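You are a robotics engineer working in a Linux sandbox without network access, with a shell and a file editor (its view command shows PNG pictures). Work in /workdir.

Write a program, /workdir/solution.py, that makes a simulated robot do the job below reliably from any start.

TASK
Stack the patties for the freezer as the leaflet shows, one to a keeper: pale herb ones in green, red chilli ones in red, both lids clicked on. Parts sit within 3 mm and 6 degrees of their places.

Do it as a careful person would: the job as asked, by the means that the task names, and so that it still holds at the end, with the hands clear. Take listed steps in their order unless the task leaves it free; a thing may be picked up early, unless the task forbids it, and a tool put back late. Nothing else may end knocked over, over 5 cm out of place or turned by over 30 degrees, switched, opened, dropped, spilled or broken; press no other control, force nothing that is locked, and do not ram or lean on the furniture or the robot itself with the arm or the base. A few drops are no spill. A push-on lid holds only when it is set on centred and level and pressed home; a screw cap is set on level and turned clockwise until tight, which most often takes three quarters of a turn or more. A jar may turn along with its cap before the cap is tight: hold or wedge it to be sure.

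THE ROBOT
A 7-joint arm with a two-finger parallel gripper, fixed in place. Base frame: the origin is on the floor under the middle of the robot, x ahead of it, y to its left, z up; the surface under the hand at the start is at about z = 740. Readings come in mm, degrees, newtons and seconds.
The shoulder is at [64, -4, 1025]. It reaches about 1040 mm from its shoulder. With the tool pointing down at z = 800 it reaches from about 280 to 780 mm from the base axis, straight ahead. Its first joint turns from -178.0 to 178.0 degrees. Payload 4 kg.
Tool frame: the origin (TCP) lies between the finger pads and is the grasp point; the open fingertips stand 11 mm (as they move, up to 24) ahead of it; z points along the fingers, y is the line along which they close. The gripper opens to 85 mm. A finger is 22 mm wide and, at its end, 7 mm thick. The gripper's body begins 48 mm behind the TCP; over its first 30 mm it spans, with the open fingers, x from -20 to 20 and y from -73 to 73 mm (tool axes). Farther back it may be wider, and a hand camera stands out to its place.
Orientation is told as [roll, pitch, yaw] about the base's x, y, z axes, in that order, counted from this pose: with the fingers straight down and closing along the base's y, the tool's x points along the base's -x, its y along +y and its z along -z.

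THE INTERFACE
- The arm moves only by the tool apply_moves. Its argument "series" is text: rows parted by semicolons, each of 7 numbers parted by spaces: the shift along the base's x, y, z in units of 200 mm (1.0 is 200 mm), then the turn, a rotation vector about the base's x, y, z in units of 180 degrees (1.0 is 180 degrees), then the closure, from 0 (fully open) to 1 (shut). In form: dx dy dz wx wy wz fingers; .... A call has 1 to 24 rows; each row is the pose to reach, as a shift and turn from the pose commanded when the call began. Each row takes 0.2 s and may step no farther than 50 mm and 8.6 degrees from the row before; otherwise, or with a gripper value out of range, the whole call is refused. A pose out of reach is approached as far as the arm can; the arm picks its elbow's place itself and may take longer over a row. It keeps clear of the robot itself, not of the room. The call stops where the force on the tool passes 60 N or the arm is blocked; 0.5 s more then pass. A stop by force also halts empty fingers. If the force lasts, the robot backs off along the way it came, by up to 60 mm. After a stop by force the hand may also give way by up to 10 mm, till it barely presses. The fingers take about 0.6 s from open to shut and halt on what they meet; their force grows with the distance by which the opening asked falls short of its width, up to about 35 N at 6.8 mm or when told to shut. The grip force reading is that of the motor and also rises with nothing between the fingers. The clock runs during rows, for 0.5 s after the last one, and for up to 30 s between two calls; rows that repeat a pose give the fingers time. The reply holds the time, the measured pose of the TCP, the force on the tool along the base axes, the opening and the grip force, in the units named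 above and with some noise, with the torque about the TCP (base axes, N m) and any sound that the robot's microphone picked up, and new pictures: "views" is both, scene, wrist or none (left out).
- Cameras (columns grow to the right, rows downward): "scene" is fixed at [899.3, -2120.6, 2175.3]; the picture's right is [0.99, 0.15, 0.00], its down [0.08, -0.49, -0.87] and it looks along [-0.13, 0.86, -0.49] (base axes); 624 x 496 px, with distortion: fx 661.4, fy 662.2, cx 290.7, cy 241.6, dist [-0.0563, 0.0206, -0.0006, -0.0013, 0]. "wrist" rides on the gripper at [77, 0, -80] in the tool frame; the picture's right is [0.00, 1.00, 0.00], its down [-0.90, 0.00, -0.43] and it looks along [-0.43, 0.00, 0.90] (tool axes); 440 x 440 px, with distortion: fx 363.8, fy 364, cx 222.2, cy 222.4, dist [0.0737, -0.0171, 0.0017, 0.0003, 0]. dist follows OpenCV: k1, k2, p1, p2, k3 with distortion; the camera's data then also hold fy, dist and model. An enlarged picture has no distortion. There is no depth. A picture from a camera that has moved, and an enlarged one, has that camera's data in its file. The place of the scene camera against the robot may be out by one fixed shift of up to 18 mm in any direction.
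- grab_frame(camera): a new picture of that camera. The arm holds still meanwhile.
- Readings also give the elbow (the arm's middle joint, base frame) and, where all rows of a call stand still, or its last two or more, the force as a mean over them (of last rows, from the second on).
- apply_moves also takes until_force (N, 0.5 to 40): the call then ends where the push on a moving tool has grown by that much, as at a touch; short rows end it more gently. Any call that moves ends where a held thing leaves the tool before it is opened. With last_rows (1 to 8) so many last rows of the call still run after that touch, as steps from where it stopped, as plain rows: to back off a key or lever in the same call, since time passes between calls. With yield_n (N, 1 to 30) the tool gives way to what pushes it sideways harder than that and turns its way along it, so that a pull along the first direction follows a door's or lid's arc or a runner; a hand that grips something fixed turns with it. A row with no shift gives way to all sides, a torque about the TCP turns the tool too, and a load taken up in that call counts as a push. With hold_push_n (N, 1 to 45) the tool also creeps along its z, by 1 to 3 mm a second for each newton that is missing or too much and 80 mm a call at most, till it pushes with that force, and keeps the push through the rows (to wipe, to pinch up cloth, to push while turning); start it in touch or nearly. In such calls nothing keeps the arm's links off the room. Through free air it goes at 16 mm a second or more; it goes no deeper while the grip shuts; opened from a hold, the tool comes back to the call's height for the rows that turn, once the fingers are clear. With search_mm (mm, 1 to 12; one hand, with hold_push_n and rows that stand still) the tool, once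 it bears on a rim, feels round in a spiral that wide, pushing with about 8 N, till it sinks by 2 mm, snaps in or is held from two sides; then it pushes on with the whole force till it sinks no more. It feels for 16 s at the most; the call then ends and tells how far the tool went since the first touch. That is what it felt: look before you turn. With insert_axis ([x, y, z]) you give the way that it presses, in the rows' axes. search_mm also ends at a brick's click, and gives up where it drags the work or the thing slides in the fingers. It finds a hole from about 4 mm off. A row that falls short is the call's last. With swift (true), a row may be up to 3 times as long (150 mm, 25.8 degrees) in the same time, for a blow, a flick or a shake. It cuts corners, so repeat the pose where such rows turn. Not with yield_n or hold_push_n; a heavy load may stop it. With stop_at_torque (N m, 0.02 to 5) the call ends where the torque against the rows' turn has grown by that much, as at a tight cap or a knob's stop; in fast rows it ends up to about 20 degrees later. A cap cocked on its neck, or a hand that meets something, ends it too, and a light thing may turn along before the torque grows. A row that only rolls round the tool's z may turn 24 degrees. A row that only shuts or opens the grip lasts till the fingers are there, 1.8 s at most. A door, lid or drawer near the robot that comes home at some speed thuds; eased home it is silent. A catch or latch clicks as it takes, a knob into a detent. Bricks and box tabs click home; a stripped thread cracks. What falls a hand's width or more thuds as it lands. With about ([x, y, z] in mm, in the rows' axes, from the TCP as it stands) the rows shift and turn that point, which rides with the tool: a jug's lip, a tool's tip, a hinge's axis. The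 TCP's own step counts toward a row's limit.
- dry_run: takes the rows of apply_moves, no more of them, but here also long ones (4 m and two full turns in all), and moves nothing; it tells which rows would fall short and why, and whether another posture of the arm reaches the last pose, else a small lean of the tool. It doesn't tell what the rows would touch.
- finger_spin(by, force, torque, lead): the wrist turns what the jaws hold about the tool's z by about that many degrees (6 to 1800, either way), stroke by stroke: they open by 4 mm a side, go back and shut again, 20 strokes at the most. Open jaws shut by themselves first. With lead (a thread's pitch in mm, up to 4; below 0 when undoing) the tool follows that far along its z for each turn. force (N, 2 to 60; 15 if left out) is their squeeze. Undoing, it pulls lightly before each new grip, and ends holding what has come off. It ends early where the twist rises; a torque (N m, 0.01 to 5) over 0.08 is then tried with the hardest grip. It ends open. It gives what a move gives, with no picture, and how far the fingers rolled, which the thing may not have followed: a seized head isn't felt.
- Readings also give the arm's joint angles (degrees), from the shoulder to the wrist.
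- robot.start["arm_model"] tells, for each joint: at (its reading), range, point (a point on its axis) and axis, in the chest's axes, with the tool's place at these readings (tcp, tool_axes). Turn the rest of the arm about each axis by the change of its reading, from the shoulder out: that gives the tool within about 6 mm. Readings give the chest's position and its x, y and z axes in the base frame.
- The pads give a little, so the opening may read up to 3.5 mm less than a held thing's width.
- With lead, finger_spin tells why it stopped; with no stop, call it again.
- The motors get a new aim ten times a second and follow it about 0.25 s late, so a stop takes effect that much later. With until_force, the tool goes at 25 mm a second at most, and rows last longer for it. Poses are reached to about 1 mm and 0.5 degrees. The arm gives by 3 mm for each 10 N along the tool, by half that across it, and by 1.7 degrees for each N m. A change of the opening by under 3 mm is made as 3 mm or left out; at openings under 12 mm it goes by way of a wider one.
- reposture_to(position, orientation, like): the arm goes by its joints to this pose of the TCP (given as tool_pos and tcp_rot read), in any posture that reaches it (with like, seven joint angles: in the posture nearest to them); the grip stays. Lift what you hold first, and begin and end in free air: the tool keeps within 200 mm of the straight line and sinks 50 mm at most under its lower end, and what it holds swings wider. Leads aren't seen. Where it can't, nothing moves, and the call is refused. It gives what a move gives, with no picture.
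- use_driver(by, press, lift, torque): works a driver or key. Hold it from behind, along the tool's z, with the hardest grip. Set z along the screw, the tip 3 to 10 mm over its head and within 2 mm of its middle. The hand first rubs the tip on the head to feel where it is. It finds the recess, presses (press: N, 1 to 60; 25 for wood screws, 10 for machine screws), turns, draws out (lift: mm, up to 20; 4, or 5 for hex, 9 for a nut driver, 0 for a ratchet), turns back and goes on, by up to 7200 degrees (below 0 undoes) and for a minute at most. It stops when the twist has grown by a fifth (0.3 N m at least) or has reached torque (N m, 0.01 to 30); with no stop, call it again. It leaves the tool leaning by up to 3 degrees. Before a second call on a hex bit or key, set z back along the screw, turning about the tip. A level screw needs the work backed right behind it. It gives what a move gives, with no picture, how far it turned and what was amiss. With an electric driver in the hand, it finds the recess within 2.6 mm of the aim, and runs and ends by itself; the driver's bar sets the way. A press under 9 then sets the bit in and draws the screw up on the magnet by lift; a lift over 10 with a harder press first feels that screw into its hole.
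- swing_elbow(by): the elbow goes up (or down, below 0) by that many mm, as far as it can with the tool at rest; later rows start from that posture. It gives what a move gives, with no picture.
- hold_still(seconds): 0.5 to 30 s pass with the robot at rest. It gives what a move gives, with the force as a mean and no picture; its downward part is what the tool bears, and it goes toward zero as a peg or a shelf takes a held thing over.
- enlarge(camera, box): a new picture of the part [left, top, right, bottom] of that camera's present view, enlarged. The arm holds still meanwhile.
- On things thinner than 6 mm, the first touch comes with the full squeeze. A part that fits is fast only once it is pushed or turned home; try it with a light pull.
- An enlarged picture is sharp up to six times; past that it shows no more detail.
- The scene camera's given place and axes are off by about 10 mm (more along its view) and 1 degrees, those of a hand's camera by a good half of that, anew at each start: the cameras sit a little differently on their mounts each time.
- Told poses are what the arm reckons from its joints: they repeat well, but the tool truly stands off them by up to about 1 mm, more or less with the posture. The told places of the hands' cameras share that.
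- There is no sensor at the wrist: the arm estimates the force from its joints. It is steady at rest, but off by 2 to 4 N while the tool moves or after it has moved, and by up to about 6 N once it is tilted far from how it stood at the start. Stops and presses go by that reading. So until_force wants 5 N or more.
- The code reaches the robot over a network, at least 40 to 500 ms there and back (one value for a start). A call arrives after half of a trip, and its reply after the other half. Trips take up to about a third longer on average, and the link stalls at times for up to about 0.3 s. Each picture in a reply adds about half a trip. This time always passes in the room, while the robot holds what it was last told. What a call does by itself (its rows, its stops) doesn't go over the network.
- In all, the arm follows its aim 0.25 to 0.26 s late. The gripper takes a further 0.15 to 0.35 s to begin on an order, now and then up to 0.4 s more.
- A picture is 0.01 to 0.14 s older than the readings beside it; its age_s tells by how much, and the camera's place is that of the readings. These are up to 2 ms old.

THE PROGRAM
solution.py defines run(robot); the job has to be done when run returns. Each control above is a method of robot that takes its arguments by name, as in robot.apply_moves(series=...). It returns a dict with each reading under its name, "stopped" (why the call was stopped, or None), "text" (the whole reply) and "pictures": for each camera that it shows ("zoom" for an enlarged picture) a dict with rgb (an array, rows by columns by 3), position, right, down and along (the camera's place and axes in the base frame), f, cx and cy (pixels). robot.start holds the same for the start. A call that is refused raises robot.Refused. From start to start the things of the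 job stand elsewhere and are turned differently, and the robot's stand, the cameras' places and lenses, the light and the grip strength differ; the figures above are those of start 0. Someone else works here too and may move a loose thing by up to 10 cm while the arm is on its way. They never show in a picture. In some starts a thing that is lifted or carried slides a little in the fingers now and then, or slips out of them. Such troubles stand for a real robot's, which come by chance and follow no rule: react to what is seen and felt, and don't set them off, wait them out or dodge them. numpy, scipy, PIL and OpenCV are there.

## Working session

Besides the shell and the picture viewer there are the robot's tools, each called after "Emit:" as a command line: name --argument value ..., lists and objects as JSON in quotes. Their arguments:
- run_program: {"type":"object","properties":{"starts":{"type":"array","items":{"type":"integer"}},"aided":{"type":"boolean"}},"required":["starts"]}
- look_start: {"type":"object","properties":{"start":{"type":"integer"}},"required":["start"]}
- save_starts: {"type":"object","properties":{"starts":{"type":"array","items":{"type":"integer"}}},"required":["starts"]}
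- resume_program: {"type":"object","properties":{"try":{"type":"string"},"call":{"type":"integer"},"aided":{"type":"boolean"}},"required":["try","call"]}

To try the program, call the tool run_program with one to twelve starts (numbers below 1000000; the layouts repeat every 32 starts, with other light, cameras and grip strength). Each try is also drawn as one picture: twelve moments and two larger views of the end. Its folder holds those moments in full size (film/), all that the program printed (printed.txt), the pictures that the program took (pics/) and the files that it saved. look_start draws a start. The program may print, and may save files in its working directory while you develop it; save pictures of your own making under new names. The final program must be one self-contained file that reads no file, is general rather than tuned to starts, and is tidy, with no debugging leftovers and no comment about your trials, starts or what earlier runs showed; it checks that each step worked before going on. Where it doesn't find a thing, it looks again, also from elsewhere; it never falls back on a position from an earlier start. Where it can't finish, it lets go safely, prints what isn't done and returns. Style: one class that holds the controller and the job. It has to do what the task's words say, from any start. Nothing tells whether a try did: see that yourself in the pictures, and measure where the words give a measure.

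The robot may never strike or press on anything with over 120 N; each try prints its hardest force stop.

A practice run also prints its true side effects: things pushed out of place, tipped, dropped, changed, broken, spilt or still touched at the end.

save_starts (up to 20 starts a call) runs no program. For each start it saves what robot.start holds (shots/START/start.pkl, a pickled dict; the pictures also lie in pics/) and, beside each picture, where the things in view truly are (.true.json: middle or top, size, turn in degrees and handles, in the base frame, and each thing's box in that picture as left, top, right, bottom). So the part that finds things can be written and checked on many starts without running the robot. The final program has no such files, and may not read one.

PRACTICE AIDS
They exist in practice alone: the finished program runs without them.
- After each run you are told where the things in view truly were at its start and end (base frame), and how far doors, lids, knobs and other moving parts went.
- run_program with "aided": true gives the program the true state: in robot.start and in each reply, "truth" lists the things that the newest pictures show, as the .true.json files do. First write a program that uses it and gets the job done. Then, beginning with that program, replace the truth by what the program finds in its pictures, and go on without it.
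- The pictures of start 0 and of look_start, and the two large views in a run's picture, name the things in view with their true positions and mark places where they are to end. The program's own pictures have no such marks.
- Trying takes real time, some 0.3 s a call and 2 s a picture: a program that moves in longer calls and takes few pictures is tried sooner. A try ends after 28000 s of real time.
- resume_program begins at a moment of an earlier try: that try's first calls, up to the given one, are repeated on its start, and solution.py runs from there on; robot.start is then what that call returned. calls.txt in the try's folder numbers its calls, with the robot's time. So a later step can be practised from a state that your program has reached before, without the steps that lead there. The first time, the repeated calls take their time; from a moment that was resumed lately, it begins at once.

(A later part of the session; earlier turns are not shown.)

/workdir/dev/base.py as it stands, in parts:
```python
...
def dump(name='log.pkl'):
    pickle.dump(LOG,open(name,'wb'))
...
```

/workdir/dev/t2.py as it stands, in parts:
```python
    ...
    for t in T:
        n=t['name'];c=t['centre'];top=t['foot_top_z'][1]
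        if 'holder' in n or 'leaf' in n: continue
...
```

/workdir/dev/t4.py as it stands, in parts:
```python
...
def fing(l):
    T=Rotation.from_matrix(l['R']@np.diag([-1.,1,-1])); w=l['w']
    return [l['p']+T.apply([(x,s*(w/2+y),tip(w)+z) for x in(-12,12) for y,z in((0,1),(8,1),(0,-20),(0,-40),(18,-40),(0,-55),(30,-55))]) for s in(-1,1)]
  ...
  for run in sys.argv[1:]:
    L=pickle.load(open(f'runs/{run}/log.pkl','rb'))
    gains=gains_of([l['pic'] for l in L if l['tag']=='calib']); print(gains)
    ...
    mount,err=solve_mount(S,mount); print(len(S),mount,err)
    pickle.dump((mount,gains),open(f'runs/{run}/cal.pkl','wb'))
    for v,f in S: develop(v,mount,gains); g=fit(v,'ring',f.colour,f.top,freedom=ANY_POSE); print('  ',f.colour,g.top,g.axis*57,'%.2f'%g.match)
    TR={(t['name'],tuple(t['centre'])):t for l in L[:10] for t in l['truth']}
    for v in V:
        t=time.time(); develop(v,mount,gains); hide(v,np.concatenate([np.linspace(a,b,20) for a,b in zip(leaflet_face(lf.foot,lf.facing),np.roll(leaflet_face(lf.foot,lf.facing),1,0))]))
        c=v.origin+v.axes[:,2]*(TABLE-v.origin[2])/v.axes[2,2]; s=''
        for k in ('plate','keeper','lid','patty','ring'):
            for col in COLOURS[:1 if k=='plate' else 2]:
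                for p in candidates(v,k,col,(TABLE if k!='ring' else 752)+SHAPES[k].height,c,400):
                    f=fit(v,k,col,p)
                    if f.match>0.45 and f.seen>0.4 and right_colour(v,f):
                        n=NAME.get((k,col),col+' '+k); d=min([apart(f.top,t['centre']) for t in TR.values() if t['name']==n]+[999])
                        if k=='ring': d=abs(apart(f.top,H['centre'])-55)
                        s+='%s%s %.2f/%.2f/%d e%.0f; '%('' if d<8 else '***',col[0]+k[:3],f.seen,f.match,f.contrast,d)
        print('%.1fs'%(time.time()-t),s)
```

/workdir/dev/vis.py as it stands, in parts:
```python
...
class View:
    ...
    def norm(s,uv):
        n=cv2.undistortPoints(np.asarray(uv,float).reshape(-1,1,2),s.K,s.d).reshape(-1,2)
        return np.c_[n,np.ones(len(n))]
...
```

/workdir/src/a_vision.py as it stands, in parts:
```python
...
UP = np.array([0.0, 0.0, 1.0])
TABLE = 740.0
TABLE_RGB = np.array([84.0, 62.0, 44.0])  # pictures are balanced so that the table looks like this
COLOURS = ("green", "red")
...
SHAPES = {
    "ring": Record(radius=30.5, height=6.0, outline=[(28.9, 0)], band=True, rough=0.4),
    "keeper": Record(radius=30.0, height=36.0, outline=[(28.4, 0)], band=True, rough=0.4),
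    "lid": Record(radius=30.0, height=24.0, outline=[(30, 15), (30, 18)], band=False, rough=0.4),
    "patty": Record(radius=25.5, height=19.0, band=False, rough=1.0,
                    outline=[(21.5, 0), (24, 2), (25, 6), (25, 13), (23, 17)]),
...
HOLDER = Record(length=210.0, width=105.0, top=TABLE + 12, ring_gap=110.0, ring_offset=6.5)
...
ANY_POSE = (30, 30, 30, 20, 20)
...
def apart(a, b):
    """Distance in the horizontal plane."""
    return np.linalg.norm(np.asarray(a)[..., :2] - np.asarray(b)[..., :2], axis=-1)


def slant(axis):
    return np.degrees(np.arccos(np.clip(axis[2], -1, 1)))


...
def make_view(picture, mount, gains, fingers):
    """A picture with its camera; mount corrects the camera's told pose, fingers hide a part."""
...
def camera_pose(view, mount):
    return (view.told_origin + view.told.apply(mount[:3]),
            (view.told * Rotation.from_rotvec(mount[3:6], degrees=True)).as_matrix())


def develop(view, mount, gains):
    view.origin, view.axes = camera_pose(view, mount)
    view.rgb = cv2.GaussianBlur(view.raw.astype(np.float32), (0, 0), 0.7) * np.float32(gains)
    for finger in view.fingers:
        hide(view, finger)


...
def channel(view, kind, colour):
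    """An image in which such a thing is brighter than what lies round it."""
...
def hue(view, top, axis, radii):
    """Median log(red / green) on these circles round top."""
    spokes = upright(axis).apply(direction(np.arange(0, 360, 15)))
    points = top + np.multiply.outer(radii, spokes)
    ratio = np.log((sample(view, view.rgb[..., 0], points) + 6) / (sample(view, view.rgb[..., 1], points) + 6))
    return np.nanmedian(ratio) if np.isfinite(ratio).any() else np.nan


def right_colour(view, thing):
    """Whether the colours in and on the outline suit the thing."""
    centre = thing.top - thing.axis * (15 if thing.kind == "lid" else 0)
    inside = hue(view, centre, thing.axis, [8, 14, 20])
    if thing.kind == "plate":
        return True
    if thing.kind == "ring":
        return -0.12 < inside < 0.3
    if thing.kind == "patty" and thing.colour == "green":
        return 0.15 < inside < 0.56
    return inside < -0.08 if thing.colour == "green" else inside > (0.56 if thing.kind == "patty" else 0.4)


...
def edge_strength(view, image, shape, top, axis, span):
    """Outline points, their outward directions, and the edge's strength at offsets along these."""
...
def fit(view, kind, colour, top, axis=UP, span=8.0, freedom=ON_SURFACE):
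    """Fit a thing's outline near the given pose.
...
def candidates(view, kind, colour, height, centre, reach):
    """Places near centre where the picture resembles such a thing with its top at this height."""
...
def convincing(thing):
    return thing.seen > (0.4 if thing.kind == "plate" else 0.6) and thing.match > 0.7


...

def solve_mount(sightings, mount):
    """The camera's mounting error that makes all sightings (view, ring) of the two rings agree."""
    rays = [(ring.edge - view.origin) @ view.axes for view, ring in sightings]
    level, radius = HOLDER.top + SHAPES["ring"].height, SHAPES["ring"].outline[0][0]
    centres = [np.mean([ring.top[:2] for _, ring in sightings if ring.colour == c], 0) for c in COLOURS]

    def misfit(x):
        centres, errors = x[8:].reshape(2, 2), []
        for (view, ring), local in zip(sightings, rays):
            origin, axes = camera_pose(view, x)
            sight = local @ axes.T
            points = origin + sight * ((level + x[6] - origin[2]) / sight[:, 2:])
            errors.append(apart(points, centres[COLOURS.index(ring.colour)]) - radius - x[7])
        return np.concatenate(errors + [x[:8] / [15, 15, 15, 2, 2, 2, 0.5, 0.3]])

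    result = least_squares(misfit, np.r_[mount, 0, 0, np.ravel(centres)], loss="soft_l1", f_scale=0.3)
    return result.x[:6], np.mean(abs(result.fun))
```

```bash
cd /workdir; python3 - <<'E'
s=open('src/a_vision.py').read()
i=s.index('def solve_mount')
s=s[:i]+'''def find_rings(view, centre, reach, doubt):
    """The holder's two rings, if both are in sight; their apparent height may be out by doubt."""
    level, rings = HOLDER.top + SHAPES["ring"].height, []
    for colour in COLOURS:
        fits = [fit(view, "ring", colour, place, freedom=(30, 30, 10, 0.05, 0.05))
                for height in level + np.arange(-doubt, doubt + 1, 14)
                for place in candidates(view, "ring", colour, height, centre, reach)[:4]]
        rings.append([ring for ring in fits if convincing(ring) and right_colour(view, ring)])
    pairs = [(green, red) for green in rings[0] for red in rings[1]
             if abs(apart(green.top, red.top) - HOLDER.ring_gap) < 6]
    return max(pairs, key=lambda pair: pair[0].match + pair[1].match, default=())


def solve_mount(sightings):
    """The camera's mounting error that makes all sightings (view, ring) of the two rings agree.

    Also gives the rings' middles and the mean misfit.
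    """
    rays = [(ring.edge - view.origin) @ view.axes for view, ring in sightings]
    level, radius = HOLDER.top + SHAPES["ring"].height, SHAPES["ring"].outline[0][0]
    centres = [np.mean([ring.top[:2] for _, ring in sightings if ring.colour == c], 0) for c in COLOURS]

    def misfit(x):
        centres, errors = x[8:].reshape(2, 2), []
        for (view, ring), local in zip(sightings, rays):
            origin, axes = camera_pose(view, x)
            sight = local @ axes.T
            points = origin + sight * ((level + x[6] - origin[2]) / sight[:, 2:])
            error = apart(points, centres[COLOURS.index(ring.colour)]) - radius - x[7]
            errors.append(error * 200 / ring.distance)
        expected = np.r_[x[:8] / [8, 8, 15, 0.8, 0.8, 0.8, 0.4, 0.2], (apart(*centres) - HOLDER.ring_gap) / 0.1]
        return np.concatenate([1.5 * expected] + errors)

    result = least_squares(misfit, np.r_[np.zeros(8), np.ravel(centres)])
    return result.x[:6], result.x[8:].reshape(2, 2), np.mean(abs(result.fun[9:]))


def white_balance(views):
    """Gains that give the brown table, which fills most of these views, its standard colour."""
    pixels = np.concatenate([view.raw[:290:4, ::4].reshape(-1, 3) for view in views]).astype(float)
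    red, green = pixels[:, 0], pixels[:, 1]
    pixels = pixels[(red > 1.08 * green) & (red < 2 * green) & (green < np.percentile(green, 65))]
    return TABLE_RGB / np.median(pixels, 0)
'''
s=s.replace('return -0.12 < inside < 0.3','return -0.22 < inside < 0.35')
open('src/a_vision.py','w').write(s)
t=open('dev/t4.py').read()
a=t.index("    S=[]"); b=t.index("    pickle.dump((mount")
t=t[:a]+'''    S=[]
    for v in V:
        c=v.origin+v.axes[:,2]*(TABLE-v.origin[2])/v.axes[2,2]
        S+=[(v,f) for f in find_rings(v,c,330,14)]
    if S: mount,cen,err=solve_mount(S); print(len(S),mount,cen.ravel(),err)
    for l in L:
        if l['tag']=='calib':
            v=make_view(l['pic'],mount,gains,fing(l)); S+=[(v,f) for f in find_rings(v,H['centre'],120,14)]
            mount,cen,err=solve_mount(S); print(len(S),mount,cen.ravel(),err)
    gains=white_balance([v for v,f in S[-8:]])
'''+t[b:]
t=t.replace("    for v,f in S: develop(v,mount,gains); g=fit(v,'ring',f.colour,f.top,freedom=ANY_POSE)","    for v,f in S: develop(v,mount,gains); g=fit(v,'ring',f.colour,[*cen[COLOURS.index(f.colour)],758],freedom=ANY_POSE)")
open('dev/t4.py','w').write(t)
E
python3 dev/t4.py 017_start0 017_start3
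```

```text
[1.45 1.55 1.57]
[741.13 519.96 740.  ] -42.6666666666667 49.45850189208984 3.0541579723358154 [([744.0, 519.0, 873.0], -43.0)]
4 [ 3.09  0.52 -4.46  0.    0.29 -0.25] [642.13 359.37 567.22 278.82] 0.043743865044959945
6 [ 7.27 -1.29 -4.47 -0.02  0.03 -0.13] [644.41 358.54 569.34 278.13] 0.06097189989446921
8 [ 4.24 -1.95 -4.81  0.07  0.08 -0.13] [644.16 361.47 569.01 281.11] 0.08428939642272118
10 [ 0.4  -0.24 -3.02  0.17  0.73 -0.12] [644.16 360.08 569.05 279.74] 0.2476308619674253
12 [ 0.94 -0.4  -2.88  0.16  0.73 -0.12] [644.62 359.84 569.57 279.46] 0.2590688575030567
   green [645.01 359.32 758.22] [ 1.67  0.45 56.97] 1.00
   red [569.86 279.08 756.92] [-0.22  0.52 57.  ] 1.00
   green [644.26 359.18 759.22] [-0.59  0.15 57.  ] 1.00
   red [569.33 278.94 758.84] [-0.84  0.46 56.99] 1.00
   green [642.9  360.22 758.99] [ 0.13  0.3  57.  ] 1.00
   red [568.24 280.15 757.21] [-0.4  0.3 57. ] 1.00
   green [644.41 360.21 758.07] [-1.45  0.04 56.98] 1.00
   red [569.53 279.79 756.66] [ 0.14  0.9  56.99] 1.00
   green [644.78 359.44 758.17] [-0.41  1.1  56.99] 1.00
   red [569.89 279.16 757.71] [ 0.26  0.56 57.  ] 1.00
   green [644.78 359.93 757.36] [-0.1  -0.27 57.  ] 1.00
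   red [570.17 279.65 757.16] [ 0.99  0.37 56.99] 1.00
1.1s gpla 0.50/1.00/188 e3; rkee 1.00/1.00/28 e2; rkee 1.00/1.00/31 e2; rkee 1.00/1.00/34 e4; glid 1.00/1.00/39 e3; rlid 1.00/0.99/55 e3; ***rlid 1.00/0.51/36 e349; rpat 1.00/0.79/59 e3; 
0.8s 
0.8s 
0.9s 
1.2s gpla 1.00/1.00/150 e1; ***gkee 0.53/0.52/3 e191; rkee 1.00/1.00/31 e1; rkee 0.90/1.00/32 e1; rkee 1.00/0.98/28 e2; glid 0.58/1.00/35 e1; ***rlid 1.00/0.46/23 e121; ***gpat 1.00/0.51/20 e321; rpat 1.00/0.86/56 e2; rpat 1.00/0.93/54 e2; 
1.2s glid 0.78/1.00/34 e1; gpat 1.00/0.60/62 e2; rpat 1.00/0.81/56 e0; rpat 0.93/0.87/54 e1; grin 1.00/1.00/19 e1; rrin 1.00/1.00/47 e1; 
1.2s gpla 0.91/1.00/158 e2; gkee 0.47/1.00/16 e1; ***glid 0.60/0.80/13 e433; gpat 1.00/0.84/45 e1; gpat 1.00/0.73/51 e2; gpat 1.00/0.60/56 e2; 
0.9s ***glid 0.52/0.85/13 e433; 
1.1s gkee 1.00/1.00/18 e1; gpat 1.00/0.72/58 e2; ***grin 0.54/0.78/2 e620; 
1.2s gpla 1.00/1.00/188 e1; gkee 1.00/1.00/16 e1; gkee 1.00/1.00/19 e1; gkee 1.00/1.00/18 e1; glid 1.00/1.00/34 e1; ***glid 1.00/0.48/16 e433; rlid 0.72/1.00/52 e1; ***rlid 0.61/0.49/50 e181; gpat 1.00/0.93/55 e1; rpat 0.66/0.92/52 e2; ***rpat 0.73/0.52/53 e175; grin 1.00/1.00/29 e1; ***grin 1.00/0.98/16 e221; rrin 1.00/1.00/54 e0; 
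[1.35 1.48 1.52]
[788.59 -68.28 740.  ] -83.41549295774644 37.693082860310874 3.0232951641082764 [([798.0, -63.0, 873.0], -84.0)]
2 [  0.01   0.09 -23.09   0.     0.14   0.  ] [ 499.01    3.57  498.69 -106.43] 0.06055328326579482
4 [ -0.39   1.44 -23.19  -0.18   0.41  -0.04] [ 496.16    1.64  495.87 -108.35] 0.05684468571159233
6 [ -4.68  -1.28 -23.26  -0.04   0.52  -0.17] [ 500.02    4.89  499.98 -105.11] 0.05883976256908273
8 [ -4.49  -0.96 -22.86   0.02   0.51  -0.13] [ 500.14    4.82  500.05 -105.17] 0.07231072011041828
10 [ -4.31  -0.94 -22.89  -0.     0.49  -0.23] [ 499.94    4.73  500.03 -105.26] 0.08016609251023327
   green [500.03   4.82 757.82] [ 0.    0.18 57.  ] 1.00
   red [ 500.12 -105.07  757.89] [-0.02  0.56 57.  ] 1.00
   green [499.78   4.55 758.29] [ 0.16 -0.97 56.99] 1.00
   red [ 499.82 -105.17  757.9 ] [-0.7   1.08 56.99] 1.00
   green [500.13   4.68 758.08] [ 1.1   1.49 56.97] 1.00
   red [ 500.1  -105.28  757.72] [ 0.06  1.3  56.99] 1.00
   green [499.98   4.82 757.71] [ 0.87 -1.31 56.98] 1.00
   red [ 500.13 -105.1   758.34] [ 0.2   1.02 56.99] 1.00
   green [499.95   4.46 758.18] [ 0.01 -0.18 57.  ] 1.00
   red [ 500.   -105.32  757.64] [ 0.05 -0.17 57.  ] 1.00
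1.2s gpla 0.79/1.00/178 e0; gpla 0.41/1.00/157 e1; gkee 1.00/1.00/15 e1; gkee 1.00/0.94/14 e0; glid 1.00/1.00/29 e1; rlid 1.00/1.00/54 e2; gpat 1.00/0.64/52 e1; rpat 1.00/0.87/49 e1; grin 1.00/1.00/19 e0; ***grin 1.00/1.00/14 e82; rrin 1.00/1.00/44 e1; 
1.2s gpla 1.00/1.00/150 e0; rkee 1.00/0.96/26 e0; rkee 1.00/1.00/24 e1; rkee 1.00/0.96/25 e1; glid 0.69/1.00/29 e1; rlid 0.68/1.00/66 e1; ***gpat 0.68/0.46/60 e293; rpat 1.00/0.96/51 e1; rpat 1.00/0.84/51 e1; ***rpat 0.70/0.56/67 e126; rrin 1.00/1.00/53 e1; 
1.1s rkee 1.00/0.98/34 e1; ***rlid 1.00/0.50/29 e313; rpat 1.00/0.81/67 e1; rpat 1.00/0.97/59 e1; 
1.0s gpla 1.00/1.00/137 e1; rkee 0.41/1.00/24 e1; rlid 0.64/1.00/53 e2; ***rlid 0.71/0.72/25 e315; ***rpat 0.79/0.58/23 e105; ***rpat 0.71/0.55/52 e122; 
1.1s gkee 1.00/0.99/15 e1; ***rkee 0.49/0.55/5 e266; rlid 0.53/1.00/49 e2; gpat 0.49/0.82/54 e2; rpat 1.00/0.71/60 e1; ***rpat 0.58/0.65/46 e116; ***grin 1.00/1.00/15 e82; grin 0.48/1.00/23 e0; rrin 0.47/1.00/51 e1; 
1.0s gpla 0.76/1.00/167 e0; gpat 1.00/0.98/48 e1; gpat 1.00/0.94/49 e1; 
0.9s 
0.8s 
0.9s 
1.1s gpla 1.00/1.00/161 e0; gkee 1.00/1.00/16 e0; gpat 1.00/0.91/45 e1; gpat 1.00/0.73/44 e1; gpat 0.83/0.75/43 e2; ***grin 1.00/1.00/15 e338; 
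```

```bash
cd /workdir; cat > dev/t7.py <<'E'
import sys; sys.path.insert(0,'dev')
from t4 import *
D={}
for run in ('017_start0','017_start3'):
    L=pickle.load(open(f'runs/{run}/log.pkl','rb')); mount,gains=pickle.load(open(f'runs/{run}/cal.pkl','rb'))
    for l in L:
        w=l['tag'].split()
        if w[0] in('far','near','at','up','before','low') :
            kind=w[2]; col='green' if w[1] in('green','herb') else 'red'; name=' '.join(w[1:])
            v=make_view(l['pic'],mount,gains,fing(l))
            c=[t for t in l['truth'] if t['name']==name]
            if not c: continue
            t=min(c,key=lambda t:np.linalg.norm(np.array(t['centre'])-l['p']))
            if np.linalg.norm(np.array(t['centre'])-l['p'])>110: continue
            top=np.array([*t['centre'][:2],t['centre'][2]+SHAPES[kind].height/2+(0.5 if kind=='patty' and t['foot_top_z'][0]in(740,745) else 0)])
            f=fit(v,kind,col,top); g=fit(v,kind,col,top,freedom=(30,30,30,.05,.05)); h=fit(v,kind,col,top,freedom=ANY_POSE)
            D.setdefault((kind,col,w[0]),[]).append([f.seen,f.match,f.contrast,*(f.top-top)[:2],g.top[2]-top[2],h.top[2]-top[2],slant(h.axis),hue(v,top-UP*(15 if kind=='lid' else 0),UP,[8,14,20])])
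            if kind!='keeper' and w[0] in('far','near','at'):
                P,U,o,S,px=edge_strength(v,channel(v,kind,col),SHAPES[kind],f.top,UP,4)
                ok=np.isfinite(S).all(1); off=o[np.nan_to_num(S).argmax(1)]; Q=P+U*off[:,None]
                s=((Q-v.origin)*U).sum(1)/(v.origin[2]-Q[:,2]); rho=((Q-f.top)*U).sum(1)-(f.top[2]-Q[:,2])*s
                D.setdefault(kind+col,[]).extend(np.c_[s,rho,off][ok])
for k,x in D.items():
    x=np.array(x)
    if isinstance(k,str):
        print(k,' '.join('%.1f:%.1f(%.1f,%.1f)'%(b,np.median(x[m,1]),np.median(x[m,2]),1.48*np.median(abs(x[m,2]-np.median(x[m,2])))) for b in np.arange(-.5,1.1,.15) for m in [abs(x[:,0]-b)<.03] if m.sum()>5))
for k,x in sorted((k,x) for k,x in D.items() if not isinstance(k,str)):
    x=np.array(x); print('%-28s'%(k,),len(x),'seen %.2f match %.2f/%.2f con %d'%(x[:,0].min(),x[:,1].min(),x[:,1].mean(),x[:,2].min()),'xy %.1f'%np.hypot(x[:,3],x[:,4]).max(),'dz %.1f+-%.1f %.1f+-%.1f tilt %.1f hue %.2f..%.2f'%(x[:,5].mean(),x[:,5].std(),x[:,6].mean(),x[:,6].std(),x[:,7].max(),x[:,8].min(),x[:,8].max()))
E
python3 dev/t7.py
```

```text
pattygreen -0.5:30.9(-0.7,0.9) -0.3:28.7(-0.8,0.9) -0.2:26.9(-0.8,0.9) -0.0:25.1(-0.4,0.3) 0.1:23.9(-0.6,0.6) 0.3:22.9(-0.6,0.6) 0.4:22.5(-0.8,0.6) 0.6:21.9(-1.0,0.6) 0.7:21.5(-1.2,1.2) 0.9:21.3(-1.0,0.9) 1.0:20.8(-1.2,1.2)
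pattyred -0.5:30.9(-0.6,0.6) -0.3:28.8(-0.6,0.6) -0.2:26.8(-0.6,0.6) -0.0:25.1(-0.6,0.6) 0.1:23.9(-0.4,0.6) 0.3:22.9(-0.6,0.3) 0.4:22.8(-0.4,0.3) 0.6:22.3(-0.6,0.6) 0.7:22.0(-0.6,0.6) 0.9:21.5(-0.9,0.7) 1.0:21.2(-0.8,0.6)
lidgreen -0.3:36.1(-0.2,0.3) -0.2:33.7(0.0,0.3) -0.0:31.1(0.2,0.0) 0.1:28.7(0.2,0.1) 0.3:26.4(0.2,0.3) 0.4:23.9(0.0,0.0) 0.6:21.7(0.0,0.0) 0.7:19.4(0.0,0.0) 0.9:17.2(0.0,0.0)
lidred -0.3:36.1(-0.2,0.3) -0.2:33.6(0.0,0.0) -0.0:31.2(0.2,0.0) 0.1:28.7(0.2,0.0) 0.3:26.3(0.1,0.1) 0.4:24.1(0.2,0.0) 0.6:21.9(0.0,0.0) 0.7:19.5(0.0,0.0) 0.9:17.4(0.0,0.3) 1.0:15.0(-0.2,0.0)
('keeper', 'green', 'at')    6 seen 0.94 match 0.70/0.91 con 10 xy 2.7 dz 0.5+-0.5 0.2+-0.4 tilt 0.6 hue -0.63..-0.47
('keeper', 'green', 'before') 6 seen 0.60 match 0.59/0.78 con 9 xy 2.3 dz 0.3+-0.8 0.1+-0.5 tilt 0.8 hue -0.60..-0.55
('keeper', 'green', 'far')   6 seen 1.00 match 0.97/0.99 con 15 xy 1.9 dz 0.7+-0.2 0.6+-0.1 tilt 0.5 hue -0.35..-0.22
('keeper', 'green', 'low')   6 seen 0.62 match 0.59/0.70 con 9 xy 2.0 dz 0.4+-0.5 0.2+-0.6 tilt 0.9 hue -0.59..-0.50
('keeper', 'green', 'near')  6 seen 1.00 match 0.90/0.97 con 13 xy 1.9 dz 0.6+-0.3 0.4+-0.3 tilt 0.9 hue -0.44..-0.35
('keeper', 'green', 'up')    6 seen 0.61 match 0.54/0.82 con 9 xy 2.0 dz 0.8+-0.6 0.6+-1.0 tilt 2.8 hue -0.61..-0.46
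('keeper', 'red', 'at')      6 seen 0.94 match 0.41/0.89 con 21 xy 2.5 dz 0.9+-0.9 0.7+-1.0 tilt 0.5 hue 1.21..1.41
('keeper', 'red', 'before')  6 seen 0.60 match 0.57/0.83 con 14 xy 2.1 dz 0.7+-0.7 0.4+-0.5 tilt 1.3 hue 1.33..1.43
('keeper', 'red', 'far')     7 seen 1.00 match 1.00/1.00 con 28 xy 4.6 dz 0.3+-0.7 0.2+-0.8 tilt 0.5 hue 0.61..1.14
('keeper', 'red', 'low')     6 seen 0.60 match 0.64/0.86 con 16 xy 2.1 dz 0.5+-0.7 0.2+-0.6 tilt 0.8 hue 1.26..1.43
('keeper', 'red', 'near')    7 seen 1.00 match 1.00/1.00 con 27 xy 1.9 dz 0.6+-0.9 0.6+-0.9 tilt 0.3 hue 0.89..1.11
('keeper', 'red', 'up')      6 seen 0.60 match 0.93/0.96 con 16 xy 2.1 dz 0.6+-0.3 0.2+-0.7 tilt 1.0 hue 1.11..1.36
('lid', 'green', 'at')       2 seen 0.69 match 0.84/0.87 con 18 xy 0.8 dz -0.2+-0.1 1.6+-0.3 tilt 2.3 hue -0.40..-0.36
('lid', 'green', 'before')   2 seen 0.61 match 0.96/0.98 con 21 xy 1.9 dz 0.4+-0.5 0.4+-0.7 tilt 0.4 hue -0.42..-0.37
('lid', 'green', 'far')      2 seen 1.00 match 0.99/0.99 con 23 xy 0.5 dz -0.1+-0.4 1.0+-0.6 tilt 1.8 hue -0.39..-0.38
('lid', 'green', 'low')      2 seen 0.60 match 0.78/0.83 con 21 xy 1.6 dz 0.7+-0.5 0.9+-0.5 tilt 1.0 hue -0.41..-0.41
('lid', 'green', 'near')     2 seen 0.94 match 0.98/0.98 con 20 xy 1.0 dz 0.1+-0.2 1.0+-0.3 tilt 1.4 hue -0.43..-0.39
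('lid', 'green', 'up')       2 seen 0.60 match 0.98/0.99 con 21 xy 1.6 dz 0.2+-0.5 0.4+-0.3 tilt 0.7 hue -0.42..-0.41
('lid', 'red', 'at')         2 seen 0.69 match 0.79/0.89 con 28 xy 1.6 dz -0.1+-0.8 0.8+-0.4 tilt 2.4 hue 0.84..1.12
('lid', 'red', 'before')     2 seen 0.59 match 0.79/0.89 con 30 xy 1.8 dz 1.1+-0.4 0.9+-0.4 tilt 0.8 hue 1.21..1.23
('lid', 'red', 'far')        2 seen 1.00 match 1.00/1.00 con 39 xy 1.4 dz 0.4+-0.0 1.5+-0.1 tilt 1.7 hue 0.73..0.91
('lid', 'red', 'low')        2 seen 0.60 match 0.87/0.89 con 31 xy 1.3 dz 0.6+-0.6 0.8+-0.4 tilt 0.6 hue 1.10..1.18
('lid', 'red', 'near')       2 seen 0.92 match 0.97/0.98 con 34 xy 1.7 dz 0.0+-0.4 0.8+-0.1 tilt 1.6 hue 0.93..0.95
('lid', 'red', 'up')         2 seen 0.60 match 0.83/0.92 con 32 xy 1.4 dz 0.9+-0.4 0.9+-0.5 tilt 0.4 hue 1.18..1.19
('patty', 'green', 'at')     6 seen 1.00 match 0.50/0.64 con 21 xy 3.5 dz -4.0+-0.3 -3.9+-1.4 tilt 7.2 hue 0.38..0.48
('patty', 'green', 'before') 4 seen 0.74 match 0.41/0.51 con 29 xy 3.9 dz -5.1+-0.8 -4.3+-3.6 tilt 9.7 hue 0.40..0.46
('patty', 'green', 'far')    7 seen 1.00 match 0.68/0.82 con 32 xy 2.7 dz -4.3+-1.3 -3.4+-1.3 tilt 8.2 hue 0.32..0.47
('patty', 'green', 'low')    4 seen 0.74 match 0.44/0.51 con 29 xy 4.2 dz -6.3+-1.4 -6.2+-0.9 tilt 8.8 hue 0.42..0.46
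('patty', 'green', 'near')   7 seen 1.00 match 0.60/0.69 con 27 xy 2.5 dz -4.6+-0.4 -3.9+-1.0 tilt 8.5 hue 0.36..0.47
('patty', 'green', 'up')     6 seen 0.74 match 0.49/0.58 con 24 xy 4.0 dz -5.7+-2.0 -7.3+-2.7 tilt 9.7 hue 0.38..0.49
('patty', 'red', 'at')       6 seen 1.00 match 0.62/0.78 con 20 xy 2.1 dz -3.2+-1.0 -3.0+-0.9 tilt 5.2 hue 0.74..0.98
('patty', 'red', 'before')   5 seen 0.70 match 0.54/0.71 con 28 xy 1.7 dz -3.7+-0.9 -4.8+-0.7 tilt 7.3 hue 0.80..0.91
('patty', 'red', 'far')      6 seen 1.00 match 0.84/0.90 con 36 xy 2.1 dz -4.0+-0.9 -3.3+-0.6 tilt 7.0 hue 0.72..0.97
('patty', 'red', 'low')      5 seen 0.70 match 0.52/0.68 con 27 xy 2.5 dz -3.8+-0.7 -3.8+-0.4 tilt 3.2 hue 0.79..0.96
('patty', 'red', 'near')     6 seen 1.00 match 0.72/0.84 con 26 xy 2.4 dz -3.5+-0.5 -3.1+-0.5 tilt 6.1 hue 0.76..1.00
('patty', 'red', 'up')       6 seen 0.70 match 0.57/0.74 con 24 xy 2.5 dz -3.8+-0.7 -4.5+-0.6 tilt 5.1 hue 0.77..0.98
```

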